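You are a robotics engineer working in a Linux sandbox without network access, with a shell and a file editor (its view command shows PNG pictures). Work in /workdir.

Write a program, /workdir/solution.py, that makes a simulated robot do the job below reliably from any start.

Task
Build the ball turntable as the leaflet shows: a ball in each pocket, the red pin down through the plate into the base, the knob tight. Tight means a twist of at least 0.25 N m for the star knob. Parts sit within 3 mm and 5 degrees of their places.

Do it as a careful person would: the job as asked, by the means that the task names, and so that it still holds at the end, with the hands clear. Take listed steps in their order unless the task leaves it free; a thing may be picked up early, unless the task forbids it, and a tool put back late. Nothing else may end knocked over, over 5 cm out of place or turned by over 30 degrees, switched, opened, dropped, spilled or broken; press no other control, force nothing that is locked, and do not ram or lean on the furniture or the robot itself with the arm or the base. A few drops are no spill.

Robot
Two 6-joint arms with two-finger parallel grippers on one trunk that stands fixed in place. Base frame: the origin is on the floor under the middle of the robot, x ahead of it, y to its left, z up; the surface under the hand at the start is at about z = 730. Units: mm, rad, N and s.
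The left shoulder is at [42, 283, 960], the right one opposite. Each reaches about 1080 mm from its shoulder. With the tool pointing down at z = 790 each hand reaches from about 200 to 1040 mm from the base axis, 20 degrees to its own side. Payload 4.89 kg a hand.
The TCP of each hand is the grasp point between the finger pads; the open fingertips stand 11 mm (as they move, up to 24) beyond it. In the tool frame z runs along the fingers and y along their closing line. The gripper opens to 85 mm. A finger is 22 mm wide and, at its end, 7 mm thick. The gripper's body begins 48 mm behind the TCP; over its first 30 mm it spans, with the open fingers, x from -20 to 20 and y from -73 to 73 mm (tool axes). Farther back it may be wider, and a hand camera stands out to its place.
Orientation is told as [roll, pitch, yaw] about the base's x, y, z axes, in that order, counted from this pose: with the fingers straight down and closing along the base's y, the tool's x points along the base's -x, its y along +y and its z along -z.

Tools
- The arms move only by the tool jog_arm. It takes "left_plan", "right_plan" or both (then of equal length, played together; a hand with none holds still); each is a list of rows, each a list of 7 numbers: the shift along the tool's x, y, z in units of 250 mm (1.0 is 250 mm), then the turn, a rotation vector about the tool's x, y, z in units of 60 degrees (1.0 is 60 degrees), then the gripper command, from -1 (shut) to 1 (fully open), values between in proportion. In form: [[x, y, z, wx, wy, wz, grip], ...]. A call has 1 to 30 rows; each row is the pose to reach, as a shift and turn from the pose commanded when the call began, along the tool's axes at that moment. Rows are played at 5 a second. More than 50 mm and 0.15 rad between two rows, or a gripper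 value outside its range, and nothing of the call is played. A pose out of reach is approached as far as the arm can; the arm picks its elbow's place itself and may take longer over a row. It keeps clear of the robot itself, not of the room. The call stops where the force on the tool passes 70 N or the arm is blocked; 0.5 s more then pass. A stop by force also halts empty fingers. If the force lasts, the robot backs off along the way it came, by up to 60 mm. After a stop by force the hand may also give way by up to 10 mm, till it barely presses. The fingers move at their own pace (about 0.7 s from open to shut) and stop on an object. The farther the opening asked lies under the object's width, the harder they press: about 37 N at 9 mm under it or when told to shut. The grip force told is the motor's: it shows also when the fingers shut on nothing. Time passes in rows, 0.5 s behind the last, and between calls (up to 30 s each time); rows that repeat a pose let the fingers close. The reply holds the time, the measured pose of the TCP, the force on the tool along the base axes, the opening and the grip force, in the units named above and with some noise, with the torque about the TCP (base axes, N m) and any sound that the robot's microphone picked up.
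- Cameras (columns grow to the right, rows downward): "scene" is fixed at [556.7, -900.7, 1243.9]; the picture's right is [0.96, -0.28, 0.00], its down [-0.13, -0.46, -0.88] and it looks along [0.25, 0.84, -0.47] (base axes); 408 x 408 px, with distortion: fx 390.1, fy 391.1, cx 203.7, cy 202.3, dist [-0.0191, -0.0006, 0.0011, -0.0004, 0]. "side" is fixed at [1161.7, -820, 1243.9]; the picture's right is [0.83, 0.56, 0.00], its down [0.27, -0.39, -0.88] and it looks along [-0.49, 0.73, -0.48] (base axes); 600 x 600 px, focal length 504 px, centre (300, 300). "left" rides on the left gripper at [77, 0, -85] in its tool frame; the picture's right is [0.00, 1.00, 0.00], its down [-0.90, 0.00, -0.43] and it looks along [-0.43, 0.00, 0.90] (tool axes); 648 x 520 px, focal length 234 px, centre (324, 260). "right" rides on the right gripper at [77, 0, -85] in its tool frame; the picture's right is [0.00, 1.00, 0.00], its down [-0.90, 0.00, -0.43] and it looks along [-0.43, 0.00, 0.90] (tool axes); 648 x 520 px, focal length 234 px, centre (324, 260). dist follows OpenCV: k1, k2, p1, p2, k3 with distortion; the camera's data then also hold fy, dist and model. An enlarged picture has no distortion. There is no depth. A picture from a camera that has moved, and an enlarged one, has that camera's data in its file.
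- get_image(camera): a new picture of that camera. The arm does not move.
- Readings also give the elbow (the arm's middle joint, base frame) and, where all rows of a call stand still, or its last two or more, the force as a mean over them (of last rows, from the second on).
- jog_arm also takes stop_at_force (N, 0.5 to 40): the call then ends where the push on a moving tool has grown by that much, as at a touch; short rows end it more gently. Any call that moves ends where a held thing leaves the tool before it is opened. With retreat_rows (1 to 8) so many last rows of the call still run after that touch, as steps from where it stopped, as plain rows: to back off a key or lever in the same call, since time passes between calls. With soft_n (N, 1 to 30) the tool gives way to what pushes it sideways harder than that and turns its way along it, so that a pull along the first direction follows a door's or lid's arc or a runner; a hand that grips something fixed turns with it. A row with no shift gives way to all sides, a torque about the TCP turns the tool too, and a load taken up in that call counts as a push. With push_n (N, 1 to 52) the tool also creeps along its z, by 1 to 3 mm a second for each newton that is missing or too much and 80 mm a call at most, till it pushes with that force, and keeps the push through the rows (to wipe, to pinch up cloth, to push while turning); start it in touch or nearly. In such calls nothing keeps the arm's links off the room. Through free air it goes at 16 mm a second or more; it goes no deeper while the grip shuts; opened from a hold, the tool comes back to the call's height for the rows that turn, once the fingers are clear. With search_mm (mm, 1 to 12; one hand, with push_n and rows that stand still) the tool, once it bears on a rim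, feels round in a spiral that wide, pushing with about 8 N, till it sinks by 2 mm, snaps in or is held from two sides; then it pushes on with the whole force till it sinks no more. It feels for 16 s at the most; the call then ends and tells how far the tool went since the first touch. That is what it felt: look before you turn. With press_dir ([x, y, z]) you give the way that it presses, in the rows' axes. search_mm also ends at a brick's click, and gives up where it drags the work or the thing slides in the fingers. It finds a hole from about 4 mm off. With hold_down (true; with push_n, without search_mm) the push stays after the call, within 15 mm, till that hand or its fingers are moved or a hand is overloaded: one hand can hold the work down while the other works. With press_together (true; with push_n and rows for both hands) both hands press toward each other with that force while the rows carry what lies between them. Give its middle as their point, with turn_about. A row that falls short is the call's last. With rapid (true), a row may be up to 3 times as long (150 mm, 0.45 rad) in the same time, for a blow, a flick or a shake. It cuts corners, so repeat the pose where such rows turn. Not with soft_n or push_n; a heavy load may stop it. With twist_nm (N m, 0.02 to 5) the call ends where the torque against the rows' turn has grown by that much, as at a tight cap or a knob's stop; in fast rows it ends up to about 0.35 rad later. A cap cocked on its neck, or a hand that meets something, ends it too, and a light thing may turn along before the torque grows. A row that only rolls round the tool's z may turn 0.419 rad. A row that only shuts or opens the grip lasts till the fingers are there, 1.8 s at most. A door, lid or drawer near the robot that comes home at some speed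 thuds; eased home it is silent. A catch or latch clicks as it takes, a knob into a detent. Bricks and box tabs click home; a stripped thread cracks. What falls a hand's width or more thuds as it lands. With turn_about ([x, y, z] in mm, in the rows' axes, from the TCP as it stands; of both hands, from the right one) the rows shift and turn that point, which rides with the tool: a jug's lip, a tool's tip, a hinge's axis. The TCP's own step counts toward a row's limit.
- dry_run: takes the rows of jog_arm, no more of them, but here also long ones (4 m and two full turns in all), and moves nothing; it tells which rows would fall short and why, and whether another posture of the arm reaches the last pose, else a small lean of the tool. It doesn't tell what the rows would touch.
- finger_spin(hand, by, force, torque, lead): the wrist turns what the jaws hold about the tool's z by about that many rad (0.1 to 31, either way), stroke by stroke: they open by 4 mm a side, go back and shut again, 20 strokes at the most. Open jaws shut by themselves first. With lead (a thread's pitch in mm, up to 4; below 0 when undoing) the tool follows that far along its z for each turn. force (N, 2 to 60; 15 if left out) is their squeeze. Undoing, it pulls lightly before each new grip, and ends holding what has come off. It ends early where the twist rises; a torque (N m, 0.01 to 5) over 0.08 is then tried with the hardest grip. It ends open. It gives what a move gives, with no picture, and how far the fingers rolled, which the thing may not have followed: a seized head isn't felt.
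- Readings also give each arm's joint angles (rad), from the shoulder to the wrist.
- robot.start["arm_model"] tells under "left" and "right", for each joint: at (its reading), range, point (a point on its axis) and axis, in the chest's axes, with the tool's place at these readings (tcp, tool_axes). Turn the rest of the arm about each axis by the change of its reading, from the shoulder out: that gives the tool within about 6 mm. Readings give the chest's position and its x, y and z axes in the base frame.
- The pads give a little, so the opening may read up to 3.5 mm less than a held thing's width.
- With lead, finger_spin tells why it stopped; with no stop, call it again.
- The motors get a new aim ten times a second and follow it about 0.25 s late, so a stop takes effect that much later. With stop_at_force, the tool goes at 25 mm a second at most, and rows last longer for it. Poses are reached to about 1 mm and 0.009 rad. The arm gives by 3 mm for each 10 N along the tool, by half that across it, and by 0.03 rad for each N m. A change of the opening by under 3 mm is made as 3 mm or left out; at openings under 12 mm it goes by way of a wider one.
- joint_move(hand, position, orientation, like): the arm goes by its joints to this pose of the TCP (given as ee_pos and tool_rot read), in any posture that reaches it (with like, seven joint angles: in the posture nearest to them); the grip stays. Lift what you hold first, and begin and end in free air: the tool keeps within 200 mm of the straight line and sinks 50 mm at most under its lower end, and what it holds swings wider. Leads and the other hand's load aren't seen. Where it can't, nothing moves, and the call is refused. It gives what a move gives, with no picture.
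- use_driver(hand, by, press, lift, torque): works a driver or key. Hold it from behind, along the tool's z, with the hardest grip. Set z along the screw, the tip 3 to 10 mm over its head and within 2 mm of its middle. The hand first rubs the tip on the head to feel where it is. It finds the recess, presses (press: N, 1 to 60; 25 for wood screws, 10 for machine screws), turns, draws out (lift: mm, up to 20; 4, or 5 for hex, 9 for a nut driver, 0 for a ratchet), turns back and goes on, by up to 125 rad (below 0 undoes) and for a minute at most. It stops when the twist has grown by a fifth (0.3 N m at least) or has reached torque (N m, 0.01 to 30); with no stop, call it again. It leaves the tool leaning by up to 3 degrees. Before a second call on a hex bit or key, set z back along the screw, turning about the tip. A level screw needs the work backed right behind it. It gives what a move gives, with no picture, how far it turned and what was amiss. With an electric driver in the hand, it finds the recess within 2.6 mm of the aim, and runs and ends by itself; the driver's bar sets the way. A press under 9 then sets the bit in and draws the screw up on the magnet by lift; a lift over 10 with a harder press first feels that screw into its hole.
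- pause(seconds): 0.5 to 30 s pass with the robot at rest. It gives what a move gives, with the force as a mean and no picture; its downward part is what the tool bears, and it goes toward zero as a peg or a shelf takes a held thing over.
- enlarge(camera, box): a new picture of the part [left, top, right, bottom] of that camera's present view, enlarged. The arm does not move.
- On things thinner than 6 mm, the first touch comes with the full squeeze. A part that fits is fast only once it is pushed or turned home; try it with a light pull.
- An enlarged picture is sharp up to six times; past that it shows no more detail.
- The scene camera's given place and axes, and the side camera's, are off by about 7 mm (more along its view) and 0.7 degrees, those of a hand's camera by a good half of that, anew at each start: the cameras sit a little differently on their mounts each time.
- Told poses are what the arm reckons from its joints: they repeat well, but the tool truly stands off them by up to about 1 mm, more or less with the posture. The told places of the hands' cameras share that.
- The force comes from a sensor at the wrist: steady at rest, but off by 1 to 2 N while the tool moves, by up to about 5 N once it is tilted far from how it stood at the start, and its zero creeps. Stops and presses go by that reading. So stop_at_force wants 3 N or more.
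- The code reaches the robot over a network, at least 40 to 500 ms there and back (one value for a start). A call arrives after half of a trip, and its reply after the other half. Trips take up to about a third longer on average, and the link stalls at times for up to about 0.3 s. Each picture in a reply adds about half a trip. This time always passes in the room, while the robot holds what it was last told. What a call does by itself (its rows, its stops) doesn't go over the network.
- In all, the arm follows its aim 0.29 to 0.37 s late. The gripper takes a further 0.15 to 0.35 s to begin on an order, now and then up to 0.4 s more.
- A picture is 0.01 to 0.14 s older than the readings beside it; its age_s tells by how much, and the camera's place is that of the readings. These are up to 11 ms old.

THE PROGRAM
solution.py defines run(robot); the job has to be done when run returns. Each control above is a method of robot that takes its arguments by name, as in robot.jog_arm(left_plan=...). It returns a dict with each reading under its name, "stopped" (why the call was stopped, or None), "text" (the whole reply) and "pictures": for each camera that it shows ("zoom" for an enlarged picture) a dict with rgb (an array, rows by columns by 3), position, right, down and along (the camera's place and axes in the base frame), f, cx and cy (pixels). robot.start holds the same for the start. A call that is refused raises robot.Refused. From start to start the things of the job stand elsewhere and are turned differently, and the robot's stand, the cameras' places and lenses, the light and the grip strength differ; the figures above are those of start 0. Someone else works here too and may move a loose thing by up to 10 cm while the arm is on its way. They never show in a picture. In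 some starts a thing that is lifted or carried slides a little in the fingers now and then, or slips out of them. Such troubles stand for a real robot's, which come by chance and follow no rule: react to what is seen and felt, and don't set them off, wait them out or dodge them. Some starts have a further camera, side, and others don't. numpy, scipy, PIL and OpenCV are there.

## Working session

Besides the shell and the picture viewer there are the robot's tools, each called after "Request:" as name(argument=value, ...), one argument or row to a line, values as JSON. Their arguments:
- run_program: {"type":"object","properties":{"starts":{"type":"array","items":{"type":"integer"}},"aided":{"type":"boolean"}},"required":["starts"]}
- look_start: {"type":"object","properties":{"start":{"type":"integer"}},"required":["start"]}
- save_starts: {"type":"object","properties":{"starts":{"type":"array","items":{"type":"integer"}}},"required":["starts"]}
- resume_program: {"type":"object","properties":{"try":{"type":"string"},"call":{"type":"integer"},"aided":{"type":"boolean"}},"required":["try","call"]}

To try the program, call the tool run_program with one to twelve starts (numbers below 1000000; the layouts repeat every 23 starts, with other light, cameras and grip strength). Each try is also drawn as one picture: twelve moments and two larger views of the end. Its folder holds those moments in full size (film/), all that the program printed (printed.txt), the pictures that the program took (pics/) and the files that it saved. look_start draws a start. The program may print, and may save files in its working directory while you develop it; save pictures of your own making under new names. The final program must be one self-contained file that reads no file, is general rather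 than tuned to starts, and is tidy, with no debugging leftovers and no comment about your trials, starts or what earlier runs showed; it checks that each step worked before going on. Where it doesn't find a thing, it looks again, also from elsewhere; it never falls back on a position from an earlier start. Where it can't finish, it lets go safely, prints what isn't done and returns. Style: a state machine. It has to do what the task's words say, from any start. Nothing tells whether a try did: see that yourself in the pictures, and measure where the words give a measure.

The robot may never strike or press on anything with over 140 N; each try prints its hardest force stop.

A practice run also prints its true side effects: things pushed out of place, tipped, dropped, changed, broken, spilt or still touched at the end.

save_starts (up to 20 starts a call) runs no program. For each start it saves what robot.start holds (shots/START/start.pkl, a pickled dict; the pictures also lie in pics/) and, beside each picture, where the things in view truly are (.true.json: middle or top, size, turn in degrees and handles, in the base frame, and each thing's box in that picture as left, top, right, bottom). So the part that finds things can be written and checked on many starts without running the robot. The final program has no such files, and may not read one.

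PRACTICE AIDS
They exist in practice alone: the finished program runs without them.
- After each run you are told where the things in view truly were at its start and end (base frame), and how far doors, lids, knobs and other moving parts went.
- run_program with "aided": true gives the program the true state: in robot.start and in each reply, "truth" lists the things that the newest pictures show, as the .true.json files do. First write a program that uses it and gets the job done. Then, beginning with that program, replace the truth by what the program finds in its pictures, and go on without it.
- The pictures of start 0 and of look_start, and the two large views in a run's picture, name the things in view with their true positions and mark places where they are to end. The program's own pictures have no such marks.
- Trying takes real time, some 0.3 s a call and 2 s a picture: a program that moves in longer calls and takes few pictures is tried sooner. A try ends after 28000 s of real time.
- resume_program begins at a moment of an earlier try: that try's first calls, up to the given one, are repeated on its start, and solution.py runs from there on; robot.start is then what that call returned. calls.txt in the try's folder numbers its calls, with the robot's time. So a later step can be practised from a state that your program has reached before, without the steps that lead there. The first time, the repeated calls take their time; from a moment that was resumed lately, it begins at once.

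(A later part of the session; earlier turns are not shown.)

```bash
cd /workdir && cat src/10_geometry.py src/20_hand.py src/30_parts.py
```

```text
"""Builds the ball turntable: cage, eight balls, plate, index pin, washer, star knob.

The program is a state machine (class Job). It sees with the two hand cameras, which it
first calibrates on the turntable's base. Lengths are in mm, angles in rad, forces in N.
"""
from dataclasses import dataclass, field, replace

import cv2
import numpy as np
from scipy import ndimage
from scipy.optimize import least_squares
from scipy.spatial.transform import Rotation


class Setback(Exception):
    """A step did not work; the job looks again and goes on from what it sees."""


# ---------------------------------------------------------------------------- geometry

UP = np.array([0.0, 0.0, 1.0])
POINTING_DOWN = np.diag([-1.0, 1.0, -1.0])
DEG = np.pi / 180
TABLE = 730.0
TABLE_EDGE = 575.0      # the near one
CRUISE = 850.0          # TCP height at which the fingers pass over everything on the table


def length(vector):
    return np.linalg.norm(vector, axis=-1)


def unit(vector):
    return vector / np.maximum(length(vector), 1e-9)[..., None]


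def wrap(angle, period=2 * np.pi):
    return (angle + period / 2) % period - period / 2


def heading(angle):
    """The level unit vector(s) at this angle from the x axis."""
    return np.stack([np.cos(angle), np.sin(angle), np.zeros_like(angle)], axis=-1)


def bearing(vector):
    return np.arctan2(vector[..., 1], vector[..., 0])


def apart(a, b):
    """Distance as seen from above."""
    return length((a - b)[..., :2])


def at_height(point, z):
    return np.array([point[0], point[1], z])


def turn(rotation_vector):
    return cv2.Rodrigues(np.asarray(rotation_vector, float))[0]


def turn_vector(matrix):
    return Rotation.from_matrix(matrix).as_rotvec()


def swing(a, b):
    """Rotation vector of the shortest turn that takes direction a to direction b."""
    axis = np.cross(a, b)
    return unit(axis) * np.arctan2(length(axis), a @ b)


def tool_rotation(yaw, lean=0.0, towards=0.0):
    """Fingers down at this yaw, then leaned so that they point towards a bearing."""
    return turn(lean * heading(towards - np.pi / 2)) @ turn(yaw * UP) @ POINTING_DOWN


def circle(radius, z=0.0, count=48, centre=(0.0, 0.0)):
    angles = np.linspace(0, 2 * np.pi, count, endpoint=False)
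    return radius * heading(angles) + [centre[0], centre[1], z]


@dataclass
class Pose:
    pos: np.ndarray
    rot: np.ndarray = field(default_factory=lambda: np.eye(3))

    @property
    def axis(self):
        return self.rot[:, 2]

    @property
    def yaw(self):
        return bearing(self.rot[:, 0])

    def outer(self, points):
        return self.pos + points @ self.rot.T

    def inner(self, points):
        return (points - self.pos) @ self.rot

    def inverse(self):
        return Pose(-self.pos @ self.rot, self.rot.T)

    def shifted(self, shift):
        return Pose(self.pos + shift, self.rot)

    def raised_to(self, z):
        return Pose(at_height(self.pos, max(z, self.pos[2])), self.rot)

    def __matmul__(self, other):
        return Pose(self.outer(other.pos), self.rot @ other.rot)


def upright(point, yaw=0.0):
    return Pose(np.array(point, float), turn(yaw * UP))


# ---------------------------------------------------------------------------- arms

FULL_OPENING = 85.0
HALF_PAD = 11.0
CAMERA = np.array([77.0, 0.0, -85.0])
CAMERA_AXES = np.array([[0.0, 1.0, 0.0], [-0.9026, 0.0, -0.4305], [-0.4305, 0.0, 0.9026]]).T
ROW_SHIFT, ROW_TURN, ROWS_A_CALL = 45.0, 0.14, 20
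WRIST_ROLL = 2.9
SPARE_REACH = 8.0


def fingertip(opening):
    """How far the fingertips stand beyond the TCP; the linkage moves them on an arc."""
    return np.sqrt(57.5 ** 2 - (opening / 2 - 5.7) ** 2) - 33.0


def gripper_boxes(opening):
    """The hand as boxes in the tool frame: their low corners and their high corners."""
    pad, tip = opening / 2, fingertip(opening)
    finger = [[-HALF_PAD, pad, tip - 5, HALF_PAD, pad + 8, tip],
              [-HALF_PAD, pad, tip - 38, HALF_PAD, pad + 14, tip - 5],
              [-16, pad, tip - 46, 16, pad + 22, tip - 36],
              [-20, pad - 3, tip - 64, 20, min(pad + 42, 75), tip - 44]]
    mirrored = [[x0, -y1, z0, x1, -y0, z1] for x0, y0, z0, x1, y1, z1 in finger]
    body = [[-20, -75, -100, 20, 75, -40], [-42, -45, -290, 42, 45, -75],
            [60, -17, -122, 108, 17, -74]]
    boxes = np.array(finger + mirrored + body)
    return boxes[:, :3], boxes[:, 3:]


def box_corners(low, high):
    pick = np.indices((2, 2, 2)).reshape(3, -1).T.astype(bool)
    return np.where(pick, high[:, None], low[:, None])


class Hand:
    """One arm with its gripper, force sensor and camera."""

    def __init__(self, robot, name):
        self.robot, self.name = robot, name
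        self.mount_error = np.zeros(6)      # of the camera: shift in mm, turn in mrad
        self.frame_error = np.zeros(3)      # told position minus true position
        self.read(robot.start)
        self.aim, self.fixes = self.pose, 1
        self.opening = 0.0 if self.grip_force > 5 else min(self.width, FULL_OPENING)
        self.measure_links(robot.start)
        frame = robot.start["pictures"][name]
        self.frame_size, self.focal = np.array(frame["rgb"].shape[1::-1]), frame["f"]

    def measure_links(self, start):
        model = start["arm_model"][self.name]
        points, axes = np.array(model["point"]), np.array(model["axis"])
        across = axes[1]
        self.shoulder = points[0] + start["chest position"]
        self.arm_length = sum(length(np.cross(points[b] - points[a], across))
                              for a, b in ((1, 3), (3, 4)))
        self.side_step = (points[5] - points[0]) @ across
        self.wrist_link = abs((points[6] - points[5]) @ axes[5])
        self.tool_length = abs((model["tcp"] - points[5]) @ axes[6])

    def read(self, reply):
        told = Rotation.from_euler("xyz", reply[self.name + "_tool_rot"]).as_matrix()
        self.pose = Pose(np.array(reply[self.name + "_ee_pos"]) - self.frame_error,
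                         told @ POINTING_DOWN)
        self.force = np.array(reply[self.name + "_ft_force"])
        self.moment = np.array(reply[self.name + "_moment"])
        self.width = reply[self.name + "_width"]
        self.grip_force = reply[self.name + "_grip_force"]

    def set_errors(self, mount_error, frame_error):
        shift = self.frame_error - frame_error
        self.pose, self.aim = self.pose.shifted(shift), self.aim.shifted(shift)
        self.mount_error, self.frame_error = mount_error, frame_error

    def outward(self, point):
        """Bearing of the arm's plane when its wrist is over this point."""
        reach = point - self.shoulder
        return bearing(reach) - np.arcsin(self.side_step / max(length(reach[:2]), 150.0))

    def posture(self, pose):
        """The end of the forearm and the roll of the wrist for a pose of the tool."""
        wrist = pose.pos - self.tool_length * pose.axis
        across = heading(self.outward(wrist) + np.pi / 2)
        forward = unit(np.cross(pose.axis, across))
        roll = np.arctan2(-forward @ pose.rot[:, 1], -forward @ pose.rot[:, 0])
        return wrist - self.side_step * across - self.wrist_link * forward, roll

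    def spare_reach(self, pose):
        return self.arm_length - length(self.posture(pose)[0] - self.shoulder)

    def reaches(self, pose, spare=SPARE_REACH):
        return self.spare_reach(pose) >= spare and abs(self.posture(pose)[1]) <= WRIST_ROLL

    def within_reach(self, pose):
        """The pose, drawn in level towards the shoulder as far as the arm needs."""
        inward = -unit(at_height(pose.pos - self.shoulder, 0.0))
        for _ in range(4):
            pose = pose.shifted(inward * max(0.0, SPARE_REACH / 2 - self.spare_reach(pose)))
        return pose

    def lean_and_yaw(self, pose):
        """Orientation as a lean and a yaw, the yaw counted the way the wrist has to turn."""
        lean = swing(-UP, pose.axis)
        yaw = bearing(-(turn(-lean) @ pose.rot)[:, 0])
        joints = self.outward(pose.pos) + self.posture(pose)[1]
        return lean, joints + wrap(yaw - joints)

    def line(self, start, goal, step, turn_step=ROW_TURN):
        """Poses along a straight line, one for each row."""
        (lean0, yaw0), (lean1, yaw1) = self.lean_and_yaw(start), self.lean_and_yaw(goal)
        angle = length(lean1 - lean0) + abs(yaw1 - yaw0)
        count = int(max(length(goal.pos - start.pos) / step, angle / turn_step)) + 1
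        return [self.within_reach(Pose(
            start.pos + s * (goal.pos - start.pos),
            turn(lean0 + s * (lean1 - lean0)) @ tool_rotation(yaw0 + s * (yaw1 - yaw0))))
            for s in np.arange(1, count + 1) / count]

    def play(self, poses, **options):
        """Runs the poses as rows. Returns why the robot stopped early, or None."""
        grip = 2 * self.opening / FULL_OPENING - 1
        for first in range(0, len(poses), ROWS_A_CALL):
            part = poses[first:first + ROWS_A_CALL]
            steps = [self.aim.inverse() @ pose for pose in part]
            rows = [[*map(float, step.pos / 250), *map(float, turn_vector(step.rot) / (60 * DEG)),
                     grip] for step in steps]
            reply = self.robot.jog_arm(**{self.name + "_plan": rows}, **options)
            self.aim = part[-1]
            self.follow(reply, lost_track=bool(reply["stopped"]) or "push_n" in options)
            if reply["stopped"]:
                return reply["stopped"]
        return None

    def follow(self, reply, lost_track):
        """Keeps `aim` at the pose that the robot was last commanded to.

        Rows count from that pose, and the readings only scatter round it, so they are averaged.
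        """
        self.read(reply)
        shift = self.pose.pos - self.aim.pos
        twist = turn_vector(self.pose.rot @ self.aim.rot.T)
        if lost_track or length(shift) > 2.0 or length(twist) > 0.02:
            self.aim, self.fixes = self.pose, 0
        elif length(self.force) < 3.0:
            self.fixes = min(self.fixes + 1, 8)
            self.aim = Pose(self.aim.pos + shift / self.fixes,
                            turn(twist / self.fixes) @ self.aim.rot)

    def move(self, *goals, step=ROW_SHIFT, **options):
        """Goes through the goals in straight lines. Returns why it stopped early, or None."""
        poses = [self.aim]
        for goal in goals:
            poses += self.line(poses[-1], goal, step)
            poses.append(poses[-1])
        return self.play(poses[1:], **options)

    def travel(self, goal, height=CRUISE, step=ROW_SHIFT):
        """Goes up to a safe height, across, and down to the goal."""
        stops = [self.within_reach(self.aim.raised_to(height))] if self.aim.pos[2] < height - 3 else []
        if goal.pos[2] < height - 3:
            stops.append(self.within_reach(goal.raised_to(height)))
        stopped = self.move(*stops, goal, step=step)
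        if stopped:
            raise Setback(f"the {self.name} arm was stopped: {stopped}")

    def set_opening(self, opening):
        self.opening = opening
        self.play([self.aim] * 4)

    def rise(self, height=CRUISE):
        """Straight up, gently at first."""
        if self.aim.pos[2] < height - 3:
            self.move(self.within_reach(self.aim.raised_to(min(height, self.aim.pos[2] + 10))), step=10.0)
            self.move(self.within_reach(self.aim.raised_to(height)))

    def park(self):
        side = np.sign(self.shoulder[1])
        place = Pose(self.shoulder + [460.0, side * 20.0, 50.0], tool_rotation(0.0))
        if length(self.aim.pos - place.pos) > 10:
            self.travel(place)

    def viewpoint(self, target, distance, roll=0.0, lean=0.0, aside=0.0):
        """A reachable pose from which the camera sees the target clear of the fingers."""
        sight = unit(np.array([-np.tan(22 * DEG), np.tan(aside), 1.0]))
        outward = self.outward(target)
        for lean in np.arange(lean, 50 * DEG, 3 * DEG):
            rot = tool_rotation(outward + roll, lean, outward)
            pose = Pose(target - rot @ (CAMERA + distance * sight), rot).raised_to(CRUISE)
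            if self.reaches(pose):
                break
        return self.within_reach(pose)

    def look(self, box):
        """A picture of this part [left, top, right, bottom] of the camera's view."""
        reply = self.robot.enlarge(camera=self.name, box=[int(edge) for edge in box])
        return View(self, reply["pictures"]["zoom"])

    def inspect(self, points, margin, distance=200.0, roll=0.0, lean=0.0, aside=0.0):
        """Goes to a viewpoint and takes a picture of these points."""
        self.travel(self.viewpoint(np.atleast_2d(points).mean(axis=0), distance, roll, lean, aside))
        return self.look_at(points, margin)

    def look_at(self, points, margin):
        """A picture enlarged round these points."""
        size = self.frame_size
        seen = (self.pose @ Pose(CAMERA, CAMERA_AXES)).inner(np.atleast_2d(points))
        depth = np.maximum(seen[:, 2:], 30.0)
        pixels = size / 2 + self.focal * seen[:, :2] / depth
        border = self.focal * margin / depth * length(seen)[:, None] / depth
        low, high = (pixels - border).min(axis=0), (pixels + border).max(axis=0)
        half = size / 2 * np.clip(np.max((high - low) / size), 1 / 6, 0.9)
        centre = np.clip((low + high) / 2, half, size - half)
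        return self.look([*(centre - half), *(centre + half)])


# ---------------------------------------------------------------------------- parts
# A part's frame has its origin in the middle of its foot and z up its axis.

BASE_TOP = 20.0
SPINDLE_TOP = 76.0
BALL_RADIUS = 9.5
POCKETS = circle(41.0, count=8)
INDEX_HOLE = np.array([65.2, 0.0, 0.0])
CAGE_DISC, PLATE_DISC, PLATE_HUB = 6.0, 8.0, 24.0
WASHER_THICKNESS = 4.0
PIN_SHAFT, PIN_LENGTH = 35.0, 58.6
PLATE_SEAT = BASE_TOP + 2 * BALL_RADIUS
PIN_SEAT = PLATE_SEAT + PLATE_DISC - PIN_SHAFT
WASHER_SEAT = PLATE_SEAT + PLATE_HUB
KNOB_SEAT = WASHER_SEAT + WASHER_THICKNESS

# Weights on red, green and blue: what the inside of an outline has more of than the outside.
BRIGHT = np.array([1.0, 1.0, 1.0]) / 3
RED = np.array([1.0, -0.5, -0.5])
GREEN = np.array([-0.5, 1.0, -0.5])
YELLOW = np.array([0.5, 0.5, -1.0])
STEEL = np.array([-0.5, 0.0, 1.5])
STEEL_ON_GREEN = np.array([1.0, 0.0, 0.0])


@dataclass
class Outline:
    """A closed line on a part along which a picture shows an edge."""
    points: np.ndarray
    contrast: np.ndarray = None     # None: lighter or darker
    shown: np.ndarray = True


def facing(points, eye):
    """Where the wall of a round part faces the eye."""
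    return np.sum(unit(points * [1, 1, 0]) * unit(eye - points), axis=1) > 0.2


def disc(radius, bottom, top, contrast, eye, count=72):
    foot = circle(radius, bottom, count)
    return [Outline(circle(radius, top, count), contrast), Outline(foot, contrast, facing(foot, eye))]


def silhouette(points, eye, count=60):
    """The line round a convex body, given by points on it, as the eye sees it."""
    rays = (points - eye) @ turn(swing(UP, unit(points.mean(axis=0) - eye)))
    flat = (1000 * rays[:, :2] / rays[:, 2:]).astype(np.float32)
    hull = cv2.convexHull(flat, returnPoints=False)[:, 0]
    hull = np.append(hull, hull[0])
    along = np.append(0, np.cumsum(length(np.diff(flat[hull], axis=0))))
    stations = np.linspace(0, along[-1], count, endpoint=False)
    return np.stack([np.interp(stations, along, points[hull, k]) for k in range(3)], axis=1)


def base_rim(eye):
    rim = circle(75.0, BASE_TOP, 72)
    return Outline(rim, GREEN, ~facing(rim, eye))


def base_outlines(eye):
    return [Outline(circle(48.15, BASE_TOP, 90), STEEL_ON_GREEN),
            Outline(circle(33.95, BASE_TOP, 72), -STEEL_ON_GREEN), base_rim(eye)]


def cage_outlines(eye):
    pockets = [Outline(circle(9.53, CAGE_DISC, 14, pocket), -YELLOW - BRIGHT / 3) for pocket in POCKETS]
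    return disc(56.0, 0.0, CAGE_DISC, YELLOW + BRIGHT / 3, eye) + pockets


def plate_outlines(eye):
    return disc(74.9, 0.3, PLATE_DISC - 0.3, BRIGHT, eye) + [Outline(circle(19.85, PLATE_HUB - 1.2, 24))]


def ball_outlines(eye):
    centre = BALL_RADIUS * UP
    ring = circle(BALL_RADIUS, 0.0, 72) @ turn(swing(UP, unit(centre - eye))).T
    return [Outline(centre + ring, BRIGHT)]


def pin_outlines(eye):
    head = np.vstack([circle(8.5, PIN_SHAFT), circle(8.5, PIN_LENGTH - 2), circle(7.0, PIN_LENGTH)])
    return [Outline(silhouette(head, eye), RED)]


def washer_outlines(eye):
    rims = np.vstack([circle(18.0, 0.3), circle(18.0, WASHER_THICKNESS - 0.3)])
    return [Outline(silhouette(rims, eye), YELLOW),
            Outline(circle(8.9, WASHER_THICKNESS, 24))]


def star(z):
    angles = np.linspace(0, 2 * np.pi, 72, endpoint=False)
    return (22.08 + 1.71 * np.cos(6 * angles))[:, None] * heading(angles) + z * UP


def knob_outlines(eye):
    skirt = star(13.7)
    return [Outline(star(24.5)), Outline(skirt, -BRIGHT, facing(skirt, eye))]


@dataclass(frozen=True, eq=False)
class Part:
    """What is known of a part beforehand."""
    name: str
    outlines: callable
    profile: tuple          # cylinders that it is made of: radius, bottom, top
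    cue: Outline            # a level rim that gives it away from afar
    period: float = 0.0     # of its outlines round the axis; 0 if they are round
    foot: float = 0.0       # over the table, where it waits
    width: float = 0.0      # between the fingers
    grip_height: float = 0.0
    grip_depth: float = 0.0     # of the fingertips beyond that point, at the most
    grip_floor: float = 0.0     # the fingers stay above this height

    @property
    def radius(self):
        return max(radius for radius, _, _ in self.profile)

    @property
    def height(self):
        return max(top for _, _, top in self.profile)


BASE = Part("base", base_outlines, ((75, 0, BASE_TOP), (8, BASE_TOP, 67), (5, 67, SPINDLE_TOP)),
            Outline(circle(75, BASE_TOP, 240), GREEN))
SPINDLE = replace(BASE, name="spindle", profile=BASE.profile[1:])
CAGE = Part("cage", cage_outlines, ((56, 0, CAGE_DISC), (15, CAGE_DISC, 18)), Outline(circle(56, 5, 180), YELLOW),
            period=45 * DEG, width=30, grip_height=13, grip_depth=6, grip_floor=8)
PLATE = Part("plate", plate_outlines, ((75, 0, PLATE_DISC), (20, PLATE_DISC, PLATE_HUB)), Outline(circle(75, 6, 240), BRIGHT),
             width=40, grip_height=17, grip_depth=7, grip_floor=10)
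BALL = Part("ball", ball_outlines, ((BALL_RADIUS, 0, 2 * BALL_RADIUS),), Outline(circle(7.5, BALL_RADIUS), STEEL),
            width=19, grip_height=BALL_RADIUS, grip_depth=6.5, grip_floor=2)
PIN = Part("pin", pin_outlines, ((5, 0, PIN_SHAFT), (8.5, PIN_SHAFT, PIN_LENGTH)), Outline(circle(10, 47), RED),
           width=17, grip_height=47, grip_depth=9, grip_floor=38)
WASHER = Part("washer", washer_outlines, ((18, 0, WASHER_THICKNESS),), Outline(circle(18, 3), YELLOW),
              foot=16, width=36, grip_height=2, grip_depth=3, grip_floor=-8)
KNOB = Part("knob", knob_outlines, ((12, 0, 13), (24, 13, 25), (12, 25, 27)), Outline(star(24.5)),
            period=60 * DEG, width=43.5, grip_height=19, grip_depth=9, grip_floor=6)


@dataclass(eq=False)
class Thing:
    """A part where it was seen."""
    part: Part
    pose: Pose
    support: float = 1.0    # share of its outlines that the pictures bore out

    @property
    def middle(self):
        return self.pose.outer(self.part.height / 2 * UP)
```

```bash
cd /workdir && cat src/40_vision.py src/50_table.py
```

```text
# ---------------------------------------------------------------------------- seeing

ON_TABLE = np.array([5.0, 5.0, 0.0, 0.0, 0.0, 0.3])     # leeway of a fit: shifts, then turns
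ANY_HEIGHT = np.array([5.0, 5.0, 5.0, 0.0, 0.0, 0.3])


def sample(image, pixels, outside=np.nan):
    """The image at these pixel positions, which may have any shape."""
    flat = np.clip(pixels, -9, 9999).astype(np.float32).reshape(-1, 2)
    rows = np.resize(flat, (-(-len(flat) // 1024), 1024, 2))
    values = cv2.remap(image, rows, None, cv2.INTER_LINEAR, borderValue=(outside,) * 3)
    return values.reshape(rows.size // 2, -1)[:len(flat)].reshape(pixels.shape[:-1] + image.shape[2:])


class View:
    """A picture from a hand camera, and where it was taken from."""

    def __init__(self, hand, picture):
        self.hand = hand
        self.told = Pose(np.array(picture["position"]),
                         np.array([picture["right"], picture["down"], picture["along"]]).T)
        self.focal = picture["f"]
        self.centre = np.array([picture["cx"], picture["cy"]]) - 0.5
        self.rgb = cv2.GaussianBlur(picture["rgb"].astype(np.float32), (0, 0), 1.0)
        self.correct(hand.mount_error, hand.frame_error)
        self.clear = np.ones(self.rgb.shape[:2], np.float32)
        for corners in box_corners(*gripper_boxes(hand.width))[:-2]:
            self.paint(self.clear, hand.pose.outer(corners))

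    def correct(self, mount_error, frame_error):
        self.camera = self.told.shifted(-frame_error) @ Pose(mount_error[:3], turn(mount_error[3:] / 1000))

    def paint(self, mask, corners):
        """Zeroes the mask where it shows the convex body with these corners."""
        if self.camera.inner(corners)[:, 2].min() > 0:
            pixels = np.clip(self.project(corners), -9999, 9999).astype(np.int32)
            cv2.fillConvexPoly(mask, cv2.convexHull(pixels), 0.0)

    def hide(self, thing):
        """Leaves out of account what the thing covers."""
        for radius, bottom, top in thing.part.profile:
            rims = np.vstack([circle(radius + 1, bottom - 0.5), circle(radius + 1, top + 0.5)])
            self.paint(self.clear, thing.pose.outer(rims))

    def project(self, points):
        seen = self.camera.inner(points)
        return self.centre + self.focal * seen[..., :2] / np.maximum(seen[..., 2:], 1.0)

    def scale(self, point):
        """Pixels for each mm at that point."""
        return self.focal / max(self.camera.inner(point)[2], 1.0)

    def shows(self, points):
        return sample(self.clear, self.project(points), 0.0) > 0.99

    def colours(self, points):
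        """Logarithms of red, green and blue where these points appear; nan where they don't."""
        colours = np.log(sample(self.rgb, self.project(points)) + 10)
        return np.where(self.shows(points)[..., None], colours, np.nan)

    def trace(self, outlines, pose):
        """The outlines of a part at a pose: points, inward normals in the picture, contrasts."""
        pieces = []
        for line in outlines(pose.inner(self.camera.pos)):
            pixels = self.project(pose.outer(line.points))
            tangents = np.roll(pixels, -1, axis=0) - np.roll(pixels, 1, axis=0)
            normals = unit(tangents[:, ::-1] * [1, -1])
            normals *= np.sign(np.sum(normals * (pixels.mean(axis=0) - pixels)))
            contrasts = np.tile(np.zeros(3) if line.contrast is None else line.contrast, (len(pixels), 1))
            keep = np.broadcast_to(line.shown, len(pixels))
            pieces.append((line.points[keep], normals[keep], contrasts[keep]))
        return [np.concatenate(column) for column in zip(*pieces)]

    def edges(self, outlines, pose, reach):
        """Looks for the edge within `reach` mm of each visible point of the outlines."""
        points, normals, contrasts = self.trace(outlines, pose)
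        visible = self.shows(pose.outer(points))
        points, normals, contrasts = points[visible], normals[visible], contrasts[visible]
        if not len(points):
            return Edges(self, points, normals, normals, np.zeros(0, bool))
        pixels = self.project(pose.outer(points))
        span = int(max(5, reach * self.scale(pose.pos))) + 2
        steps = np.arange(-span, span + 1.0)
        profiles = sample(self.rgb, pixels[:, None] + steps[:, None] * normals[:, None])
        slopes = np.nan_to_num(rise(profiles[:, 2:] - profiles[:, :-2], contrasts[:, None]))
        slopes -= ndimage.uniform_filter1d(np.maximum(slopes, 0), 13, axis=1, mode="nearest")
        best = np.argmax(slopes * (1 - 0.6 * (steps[1:-1] / span) ** 2), axis=1)
        rows, peak = np.arange(len(points)), np.clip(best, 1, slopes.shape[1] - 2)
        before, at, after = (slopes[rows, peak + k] for k in (-1, 0, 1))
        offset = 0.5 * (before - after) / np.minimum(before - 2 * at + after, -1e-6)
        found = (peak == best) & (np.abs(offset) < 1) & (at > 1.2)
        places = pixels + (steps[peak + 1] + np.clip(offset, -1, 1))[:, None] * normals
        return Edges(self, points, places, normals, found)


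def rise(differences, contrasts):
    """How much colour differences go the way of their contrasts (either way, for none)."""
    return np.where(contrasts.any(axis=-1), np.sum(differences * contrasts, axis=-1),
                    np.abs(differences @ BRIGHT))


@dataclass
class Edges:
    """Points on a part, and where one picture shows the edges that belong to them."""
    view: View
    points: np.ndarray
    places: np.ndarray
    normals: np.ndarray
    found: np.ndarray

    def misses(self, pose):
        """In pixels."""
        off = self.view.project(pose.outer(self.points)) - self.places
        return np.sum(off * self.normals, axis=1)[self.found]

    def hits(self, pose):
        return np.sum(np.abs(self.misses(pose)) < 0.8 + 0.12 * self.view.scale(pose.pos))


def robust_solve(residuals, start, leeway, tolerance):
    """Least squares that ignores outliers and keeps near the start; no leeway, no change."""
    free = np.flatnonzero(leeway)
    values = np.array(start, float)
    for _ in range(5):
        now = residuals(values)
        nudges = np.eye(len(values))[free] * leeway * 1e-3
        slopes = np.stack([(residuals(values + nudge) - now) / 1e-3 for nudge in nudges], axis=1)
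        weighted = slopes.T / (1 + (now / tolerance) ** 2) / (1 + tolerance ** 2)
        pull = (values - start)[free] / leeway[free]
        values[free] -= leeway[free] * np.linalg.solve(weighted @ slopes + np.eye(len(free)),
                                                       weighted @ now + pull)
    return values


def fit(outlines, views, guess, leeway=ON_TABLE, reach=3.0, axes=np.eye(3), pivot=0.0):
    """Moves the outlines onto the edges in the views; returns the pose and its support.

    The leeway counts along and about `axes`; turns are about the point `pivot` mm up the part.
    """
    def moved(values):
        rot = turn(axes @ values[3:]) @ guess.rot
        return Pose(guess.pos + axes @ values[:3] + pivot * (guess.axis - rot[:, 2]), rot)

    values, edges = np.zeros(6), []
    for width in (reach, reach, (reach + 1) / 2, 1.0):
        edges = [view.edges(outlines, moved(values), width) for view in views]
        tolerance = max(0.5, width * np.mean([view.scale(guess.pos) for view in views]) / 6)
        values = robust_solve(lambda v: np.concatenate([e.misses(moved(v)) for e in edges]),
                              values, leeway, tolerance)
    pose = moved(values)
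    edges = [view.edges(outlines, pose, 2.0) for view in views]
    return pose, sum(e.hits(pose) for e in edges) / max(20, sum(len(e.points) for e in edges))


def slide(part, views, guess, radius, step, outlines=None):
    """Tries the outlines at places and turns round the guess; returns the best pose."""
    ticks = np.arange(-radius, radius + step / 2, step)
    shifts = np.stack(np.meshgrid(ticks, ticks, [0.0]), axis=-1).reshape(-1, 3)
    best, best_score = guess, -np.inf
    for yaw in np.arange(0, part.period or 1.0, 5 * DEG if part.period else 1.0):
        pose = Pose(guess.pos, guess.rot @ turn(yaw * UP))
        score = np.zeros(len(shifts))
        for view in views:
            points, normals, contrasts = view.trace(outlines or part.outlines, pose)
            pixels = view.project(pose.outer(points) + shifts[:, None])
            across = normals * max(1.5, 0.7 * step * view.scale(pose.pos))
            inside, outside = (np.log(sample(view.rgb, pixels + side * across) + 10) for side in (1, -1))
            votes = np.nan_to_num(np.tanh(rise(inside - outside, contrasts) / 0.15))
            score += np.sum(votes * sample(view.clear, pixels, 0.0), axis=1)
        if score.max() > best_score:
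            best, best_score = pose.shifted(shifts[score.argmax()]), score.max()
    return best


def locate(part, views, guess, radius, leeway=ON_TABLE, outlines=None):
    """Finds a part within `radius` mm of the guess."""
    step = max(1.5, radius / 8)
    rough = slide(part, views, guess, radius, step, outlines)
    return Thing(part, *fit(outlines or part.outlines, views, rough, leeway, reach=1.3 * step))


def roundness(view, centres):
    """For each of these centres, how much of a ball's faint outline the view shows round it."""
    middle = centres.mean(axis=0)
    image = np.log(view.rgb @ BRIGHT + 10).astype(np.float32)
    fine = max(0.6, 0.15 * view.scale(middle))
    image = cv2.GaussianBlur(image, (0, 0), fine) - cv2.GaussianBlur(image, (0, 0), 3 * fine)
    slopes = np.dstack([*np.gradient(image)[::-1], np.zeros_like(image)]) * fine / 0.004
    ring = ball_outlines(view.camera.pos - middle + BALL_RADIUS * UP)[0].points - BALL_RADIUS * UP
    pixels = view.project(middle + ring)
    along = unit(np.roll(pixels, -1, axis=0) - np.roll(pixels, 1, axis=0))
    pixels = view.project(centres[:, None] + ring)
    slope = sample(slopes.astype(np.float32), pixels, 0.0)[..., :2]
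    across, along = (np.sum(slope * way, axis=-1) for way in (along[:, ::-1] * [1, -1], along))
    across = ndimage.uniform_filter1d(across, 3, axis=1, mode="wrap")
    votes = (across ** 2 - along ** 2) / (across ** 2 + along ** 2 + 1)
    return np.mean(votes * sample(view.clear, pixels, 0.0), axis=1)


def locate_ball(views, guess, radius, heights=(0.0,)):
    """Finds a ball within `radius` mm of the guess, and at one of these heights over it."""
    centre = guess.pos + BALL_RADIUS * UP
    step = max(0.4, 1.2 / np.mean([view.scale(centre) for view in views]))
    for _ in range(2):
        ticks = np.arange(-radius, radius + step / 2, step)
        centres = centre + np.stack(np.meshgrid(ticks, ticks, heights), axis=-1).reshape(-1, 3)
        scores = np.mean([roundness(view, centres) for view in views], axis=0)
        centre, radius, step, heights = centres[scores.argmax()], step, step / 4, (0.0,)
    return Thing(BALL, upright(centre - BALL_RADIUS * UP), scores.max())


def index_hole(views, pose, top):
    """The pose of a disc, turned so that its x axis points at its index hole, or None."""
    angles = np.arange(0, 360, 1.5) * DEG
    places = INDEX_HOLE[0] * heading(angles)[:, None] + top * UP

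    def brightness(radius):
        ring = pose.outer(places + circle(radius, count=12))
        return np.array([view.colours(ring) @ BRIGHT for view in views]).mean(axis=2)

    darker = brightness(8.0) - brightness(3.5)
    darker = np.nansum(darker, axis=0) / np.maximum(1, np.isfinite(darker).sum(axis=0))
    if darker.max() < 0.25:
        return None
    turned = Pose(pose.pos, pose.rot @ turn(angles[darker.argmax()] * UP))
    hole = [Outline(circle(5.5, top - 0.3, 32, INDEX_HOLE), -BRIGHT)]
    return fit(lambda eye: hole, views, turned, np.array([0, 0, 0, 0, 0, 0.03]), reach=2.0)[0]


def calibrate(hand, views, guess):
    """The camera's mounting error and the base's pose, from views of the base; or None."""
    leeway = np.array([4.0, 4.0, 8.0, 8.0, 8.0, 8.0, 20.0, 20.0, 20.0])

    def seen_alone(view):
        pose = slide(BASE, [view], guess, 25.0, 2.5)
        for reach in (6.0, 2.0):
            pose = fit(base_outlines, [view], pose, 4 * ANY_HEIGHT * [1, 1, 1, 0, 0, 0], reach)[0]
        return view.edges(base_outlines, pose, 1.0)

    def base_at(values):
        for view in views:
            view.correct(values[:6], hand.frame_error)
        return guess.shifted(values[6:])

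    def misses(values):
        base = base_at(values)
        return np.concatenate([e.misses(base) for e in edges])

    values = np.append(hand.mount_error, np.zeros(3))
    edges = [seen_alone(view) for view in views]
    for tolerance in (30.0, 3.0, 0.5):
        values = robust_solve(misses, values, leeway, tolerance)
    for _ in range(2):
        base = base_at(values)
        edges = [view.edges(base_outlines, base, 1.0) for view in views]
        values = robust_solve(misses, values, leeway, 0.4)
    base = base_at(values)
    if min(e.hits(base) / max(100, len(e.points)) for e in edges) < 0.55:
        return None
    return values[:6], base


# ---------------------------------------------------------------------------- the table

CELL = 2.0
MAP = np.stack(np.meshgrid(np.arange(480, 1160, CELL), np.arange(-640, 640, CELL), [TABLE],
                           indexing="ij"), axis=-1)[:, :, 0]


def rim_scores(part, views):
    """For each cell of the map, how well the edges round it match the rim of the part."""
    rim, signed = part.cue.points, part.cue.contrast is not None
    directions, seen = np.zeros(MAP.shape[:2], complex), np.zeros(MAP.shape[:2])
    for view in views:
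        image = view.colours(MAP + (part.foot + rim[0, 2]) * UP) @ (part.cue.contrast if signed else BRIGHT)
        slope = np.gradient(image, axis=0) + 1j * np.gradient(image, axis=1)
        seen += np.isfinite(slope)
        slope = np.nan_to_num(slope)
        slope /= np.abs(slope) + 0.05
        directions += slope if signed else slope ** 2
    directions /= seen + 0.5

    half = int(length(rim[:, :2]).max() / CELL) + 4
    scores = []
    for yaw in [0.0] if signed else np.arange(0, part.period, 10 * DEG):
        points = (rim[:, 0] + 1j * rim[:, 1]) * np.exp(1j * yaw) / CELL
        normals = np.exp(1j * np.angle(1j * (np.roll(points, -1) - np.roll(points, 1))))
        kernel = np.zeros((2 * half + 1,) * 2, complex)
        cells = tuple(np.round(axis).astype(int) + half for axis in (points.real, points.imag))
        np.add.at(kernel, cells, (normals if signed else normals ** 2) / len(points))
        kernel = ndimage.gaussian_filter(kernel, 0.7)
        scores.append(sum(cv2.filter2D(take(directions), -1, take(kernel)) for take in (np.real, np.imag)))
    return np.max(scores, axis=0)


def gleam(views, foot):
    """How much brighter than its surroundings a colourless spot is, as a steel ball is."""
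    centre, gleams = foot + BALL_RADIUS * UP, []
    for view in views:
        square = turn(swing(UP, unit(view.camera.pos - centre))).T
        inside = view.colours(centre + np.vstack([circle(r, count=12) for r in (1.5, 3.5, 5.5)]) @ square)
        around = view.colours(centre + circle(14.0, count=24) @ square)
        if np.isfinite(inside).all() and np.isfinite(around).all():
            tint = abs(np.median(inside[:, 0] - inside[:, 2]))
            gleams.append(np.quantile(inside @ BRIGHT, 0.8) - np.quantile(around[:, 2], 0.7)
                          - max(0.0, 2 * tint - 0.4))
    return np.median(gleams) if gleams else 0.0


def emptiness(view, foot):
    """1 if the far wall of a pocket shows cream, 0 if a ball hides it; nan if the view can't tell."""
    sight = unit(foot - view.camera.pos)
    if not np.cos(55 * DEG) < -sight[2] < np.cos(18 * DEG):
        return np.nan
    far = heading(bearing(sight) + np.radians(np.arange(-24, 25, 6)))
    wall = view.colours(foot + BALL_RADIUS * far + 4.5 * UP) @ YELLOW
    middle = view.colours(foot + circle(2.0, BALL_RADIUS, 9)) @ YELLOW
    cage = view.colours(foot + circle(13.0, CAGE_DISC, 24)) @ YELLOW
    if not np.isfinite(wall + middle).all() or np.isfinite(cage).sum() < 12:
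        return np.nan
    return (np.median(wall) - np.median(middle)) / max(0.1, np.nanquantile(cage, 0.7) - np.median(middle))


def find(part, views, known, count=1):
    """Up to `count` such parts on the table, away from the things that are known."""
    scores = rim_scores(part, views)
    for thing in known:
        scores[apart(MAP, thing.pose.pos) < thing.part.radius + 0.5 * part.radius] = 0
    peaks = np.argwhere((scores == ndimage.maximum_filter(scores, 9)) & (scores > 0.08))
    found = []
    for i, j in peaks[np.argsort(-scores[tuple(peaks.T)])][:count + 7]:
        foot = MAP[i, j] + part.foot * UP
        showing = [view for view in views if view.shows(foot + part.cue.points[0, 2] * UP)]
        if part is BALL:
            found.append(Thing(BALL, upright(foot), gleam(showing, foot)))
        elif showing:
            found.append(locate(part, showing, upright(foot), 4.5))
    return sorted((thing for thing in found if thing.support > 0.33), key=lambda t: -t.support)[:count]


def surface(thing):
    """Points on the top and sides of a thing."""
    if thing.part is BALL:
        rings = [circle(BALL_RADIUS * np.cos(a), BALL_RADIUS * (1 + np.sin(a)), 30)
                 for a in np.linspace(0, np.pi / 2, 8)]
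        return thing.pose.pos + np.vstack(rings)
    rings = []
    for radius, bottom, top in thing.part.profile:
        rings += [circle(radius, z, int(2.5 * radius) + 6) for z in np.arange(top, bottom, -4.0)]
        rings += [circle(r, top, int(1.5 * r) + 4) for r in np.arange(radius - 4, 0, -4.0)]
    return thing.pose.outer(np.vstack(rings))


def clutter_map(view, things):
    """For each pixel: 1 on something unknown, -1 on the bare table, 0 where it can't be told."""
    colours = np.log(view.rgb + 10)
    brightness = colours @ BRIGHT
    tints = colours - brightness[..., None]
    grey = (length(tints) < 0.15) & (view.clear > 0)
    if not grey.any():
        return np.zeros_like(view.clear)
    odd = length(tints - np.median(tints[grey], axis=0)) > 0.16
    odd |= brightness > np.median(brightness[grey]) + 0.6
    verdict = np.where(odd, 1, -1).astype(np.float32) * view.clear
    for thing in things:
        for radius, bottom, top in thing.part.profile:
            rims = np.vstack([circle(radius + 2, bottom - 1, 24), circle(radius + 2, top + 1, 24)])
            view.paint(verdict, thing.pose.outer(rims))
    return verdict


def clutter(views, things):
    """Points in everything on the table that is not a part, carved out with the views."""
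    verdicts = [clutter_map(view, things) for view in views]
    points, layers = MAP.reshape(-1, 3), []
    for z in np.arange(2.0, 36.0, 4.0):
        said = np.array([sample(verdict, view.project(points + z * UP), 0.0)
                         for view, verdict in zip(views, verdicts)])
        points = points[(said.max(axis=0) > 0.5) & (said.min(axis=0) > -0.5)]
        if not len(points):
            break
        layers.append(points + z * UP)
    return np.vstack(layers or [np.zeros((0, 3))])
```

```bash
cd /workdir && cat src/60_plan.py src/65_bench.py
```

```text
# ---------------------------------------------------------------------------- planning grips

YAWS = np.arange(0, 360, 10) * DEG
LEANS = np.array([0, 5, 10, 15, 20, 25, 30, 35, 40, 45]) * DEG


def clearance(pose, openings, obstacles):
    """The gap between the hand, at any of these openings, and the obstacle points."""
    local = pose.inner(obstacles)[:, None]
    gaps = [30.0]
    for opening in openings:
        for low, high in zip(*gripper_boxes(opening)):
            gaps.append(length(np.maximum(np.maximum(low - local, local - high), 0)).min(initial=30.0))
    return min(gaps)


def lowest(pose, opening):
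    return pose.outer(box_corners(*gripper_boxes(opening)))[..., 2].min()


def open_for(part):
    """The opening with which the fingers come down round a part."""
    return part.width + (12.0 if part is BALL else 18.0)


def let_go_of(part):
    return part.width + (4.5 if part is BALL else 10.0)


def cheapest(options, extra_cost):
    """The best of (cost, option) pairs, where a costly check may add to each cost; or None."""
    best, best_cost = None, np.inf
    for cost, option in sorted(options, key=lambda pair: pair[0]):
        if cost >= best_cost:
            break
        cost += extra_cost(option)
        if cost < best_cost:
            best, best_cost = option, cost
    return best


def effort(hand, pose):
    """A cost that prefers fingers straight down, the wrist mid-range and the elbow bent."""
    return (np.arccos(min(1.0, -pose.axis[2])) / (5 * DEG) + 0.5 * hand.posture(pose)[1] ** 2
            + max(0.0, 25 - hand.spare_reach(pose)) / 10)


def workable(hand, pose):
    return hand.reaches(pose) and hand.reaches(pose.raised_to(CRUISE), SPARE_REACH / 2)


def grip_poses(hand, thing):
    """Poses of the tool that would hold a standing part, each with a cost."""
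    part = thing.part
    point = thing.pose.pos + part.grip_height * UP
    outward = hand.outward(point)
    if part is BALL:
        rotations = [tool_rotation(yaw, lean, outward) for yaw in outward + YAWS for lean in LEANS]
    else:
        yaws = thing.pose.yaw + np.arange(15, 360, 30) * DEG if part is KNOB else outward + YAWS
        rotations = [tool_rotation(yaw, lean, yaw) for yaw in yaws for lean in np.append(LEANS, -LEANS[1:])]
    for rot in rotations:
        for sideways in (0.0, -4.0, 4.0) if part is BALL else (0.0,):
            slope_x, slope_y, slope_z = rot[2]
            room = (part.grip_height - part.grip_floor - HALF_PAD * abs(slope_x) - sideways * slope_x
                    - (open_for(part) / 2 + 8) * abs(slope_y))
            depth = min(part.grip_depth, room / -slope_z)
            pose = Pose(point - rot @ [sideways, 0.0, fingertip(part.width) - depth], rot)
            if depth >= part.grip_depth / 2 and workable(hand, pose):
                yield effort(hand, pose) + abs(sideways) / 2 + (part.grip_depth - depth), pose


def release_poses(hand, part, held, foot):
    """Poses of the tool that put the held part upright at `foot`, each with a cost."""
    outward = hand.outward(foot)
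    if part is BALL:
        centre = held.outer(BALL_RADIUS * UP)
        rotations = [tool_rotation(yaw, lean, outward) for yaw in outward + YAWS for lean in LEANS[:6]]
        poses = [Pose(foot + BALL_RADIUS * UP - rot @ centre, rot) for rot in rotations]
    else:
        poses = [upright(foot, yaw) @ held.inverse() for yaw in np.arange(0, 360, 5) * DEG]
    return [(effort(hand, pose), pose) for pose in poses if workable(hand, pose)]


def plan_grip(hands, thing, obstacles, destination, straight=False):
    """A hand and a pose to take the thing with, such that it can go to the destination."""
    part = thing.part
    obstacles = obstacles[apart(obstacles, thing.pose.pos) < 140]
    onward = {}

    def extra_cost(option):
        hand, pose = option
        key = (hand.name, 0 if part is BALL else round(pose.rot[2, 0], 2))
        if key not in onward:
            releases = release_poses(hand, part, pose.inverse() @ thing.pose, destination)
            onward[key] = min((cost for cost, _ in releases), default=np.inf)
        if onward[key] == np.inf or lowest(pose, open_for(part)) < TABLE + 1.5:
            return np.inf
        gap = clearance(pose, (open_for(part), part.width), obstacles)
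        return onward[key] + (np.inf if gap < 0.5 else max(0.0, 7 - gap) ** 2 / 2)

    return cheapest([(cost, (hand, pose)) for hand in hands for cost, pose in grip_poses(hand, thing)
                     if not straight or pose.axis[2] < -0.9999], extra_cost)


def plan_release(hand, part, held, feet, obstacles, preference=lambda pose: 0.0):
    """The index of one of the places `feet`, and the pose in which to let the part go there.

    Where the fingers have no room at the very bottom, it is let go from just above.
    """
    drops = np.arange(0.0, 12.5, 1.5) if part in (BALL, WASHER) else [0.0]
    options = [(cost + preference(pose) + 1.5 * drop, (index, pose.shifted(drop * UP)))
               for index, foot in enumerate(feet) for cost, pose in release_poses(hand, part, held, foot)
               for drop in drops]
    obstacles = obstacles[apart(obstacles, np.mean(feet, axis=0)) < 180]

    def extra_cost(option):
        pose = option[1]
        near = obstacles[obstacles[:, 2] > lowest(pose, part.width) - 3]
        gap = clearance(pose, (let_go_of(part), part.width), near)
        return np.inf if gap < 0.7 else 2 * max(0.0, 2.5 - gap)

    return cheapest(options, extra_cost)


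# ---------------------------------------------------------------------------- what is where

FLAT = np.array([5.0, 5.0, 0.0, 0.0, 0.0, 0.0])
FREE = np.array([5.0, 5.0, 5.0, 0.1, 0.1, 0.3])
SEATS = {CAGE: BASE_TOP, BALL: BASE_TOP, PLATE: PLATE_SEAT, PIN: PIN_SEAT, WASHER: WASHER_SEAT,
         KNOB: KNOB_SEAT}


class Bench:
    """The turntable as far as it is built, and what else is on the table."""

    def __init__(self):
        self.base = None
        self.fitted = {}            # part: thing, for all but the balls
        self.filled = set()         # numbers of the pockets with a ball
        self.loose = []             # things that wait on the table
        self.clutter = np.zeros((0, 3))

    def missing(self, part):
        """How many of this part are yet to be fitted."""
        return len(POCKETS) - len(self.filled) if part is BALL else int(part not in self.fitted)

    def on_spindle(self, height):
        return self.base.pose.pos + height * UP

    def seat(self, part):
        """Where the foot of a part is to be."""
        return self.base.pose.outer(SEATS[part] * UP + (INDEX_HOLE if part is PIN else 0.0))

    def pocket(self, number):
        return at_height(self.fitted[CAGE].pose.outer(POCKETS[number]), TABLE + BASE_TOP)

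    def rims(self):
        """Points round the turntable, to frame a picture."""
        return self.base.pose.outer(np.vstack([circle(75.0, z, 12) for z in (0.0, PLATE_SEAT + PLATE_DISC)]))

    def assembly(self):
        balls = [Thing(BALL, upright(self.pocket(number))) for number in self.filled]
        return [self.base, *self.fitted.values(), *balls]

    def obstacles(self, but=None):
        things = [thing for thing in self.assembly() + self.loose if thing is not but]
        return np.vstack([self.clutter] + [surface(thing) for thing in things])

    def free_spot(self, part):
        """A bare place on the table, on the robot's side of the turntable."""
        obstacles, base = self.obstacles(), self.base.pose.pos
        spots = [base + distance * heading(angle) for distance in (140, 170, 200, 230)
                 for angle in np.radians(np.arange(80, 281, 10))]
        spots = [spot for spot in spots if spot[0] > TABLE_EDGE + part.radius + 30]
        return max(spots, key=lambda spot: min(apart(obstacles, spot).min(), part.radius + 45)
                   - 0.05 * apart(spot, base - [150, 0, 0]))

    def see_table(self, views):
        """Finds all that is yet to be fitted, and what is in the way."""
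        self.loose = []
        for part in (CAGE, PLATE, PIN, WASHER, KNOB, BALL):
            if self.missing(part):
                self.loose += find(part, views, self.assembly() + self.loose, self.missing(part))
        self.clutter = clutter(views, self.assembly() + self.loose)
        for thing in self.loose:
            if thing.part is WASHER:    # its stand is thin, and the washer hides the room round it
                self.clutter = self.clutter[(apart(self.clutter, thing.pose.pos) > 39)
                                            | (self.clutter[:, 2] < TABLE + 5)]

    def outlines(self, eye):
        """The outlines of what is built so far that are centred on the spindle."""
        if PLATE in self.fitted:
            top, lines = PLATE_SEAT, plate_outlines(eye - PLATE_SEAT * UP)[:2]
        elif CAGE in self.fitted:
            top, lines = BASE_TOP, cage_outlines(eye - BASE_TOP * UP)[:2]
        else:
            return base_outlines(eye)
        lines = [Outline(line.points + top * UP, line.contrast, line.shown) for line in lines]
        return lines if PLATE in self.fitted else lines + [base_rim(eye)]

    def see_turntable(self, views, guess=None):
        """Brings the place of the turntable up to date."""
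        guess = self.base.pose if guess is None else Pose(guess, self.base.pose.rot)
        seen = locate(BASE, views, guess, 12.0, FLAT, self.outlines)
        if seen.support < 0.35:
            raise Setback("the turntable is not where it was")
        shift = seen.pose.pos - self.base.pose.pos
        for thing in (self.base, *self.fitted.values()):
            thing.pose = thing.pose.shifted(shift)

    def see_hole(self, views, thing, top):
        """Brings up to date how the base or the plate is turned."""
        pose = index_hole(views, thing.pose, top)
        if pose is None:
            raise Setback(f"the hole in the {thing.part.name} is not in sight")
        thing.pose = pose

    def see_mark(self, view):
        """The same for the base under the plate, by the red mark on its side, if that shows."""
        angles = np.arange(-25, 25, 0.1) * DEG
        wall = 75.0 * heading(angles)
        redness = np.mean([view.colours(self.base.pose.outer(wall + z * UP)) @ RED for z in (4, 8, 12)], axis=0)
        red = np.nan_to_num(redness) > 0.2
        if 1.5 < np.ptp(angles[red] if red.any() else 0.0) / DEG < 6:
            self.base.pose = upright(self.base.pose.pos, self.base.pose.yaw + angles[red].mean())

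    def see_cage(self, views):
        """Brings up to date how the cage is turned."""
        cage = self.fitted[CAGE]
        seen = locate(CAGE, views, cage.pose, 3.0)
        if seen.support < 0.35:
            raise Setback("the cage is not where it was")
        cage.pose = upright(seen.pose.pos, cage.pose.yaw + wrap(seen.pose.yaw - cage.pose.yaw, CAGE.period))

    def see_pockets(self, views):
        """Brings up to date which pockets have a ball. Returns the numbers of those in sight."""
        self.see_cage(views)
        for view in views:
            view.hide(Thing(SPINDLE, self.base.pose))
        in_sight = set()
        for number in range(len(POCKETS)):
            verdicts = np.array([emptiness(view, self.pocket(number)) for view in views])
            if np.isfinite(verdicts).any():
                in_sight.add(number)
                (self.filled.add if np.nanmean(verdicts) < 0.5 else self.filled.discard)(number)
        return in_sight

    def see_fitted(self, part, views):
        """Checks that a part is on its seat. Returns it as seen."""
        seen = locate(part, views, Pose(self.seat(part), self.fitted[part].pose.rot), 4.0, FREE)
        if seen.support < 0.35 or length(seen.pose.pos - self.seat(part)) > 2.5:
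            raise Setback(f"the {part.name} is not on its seat")
        return seen
```

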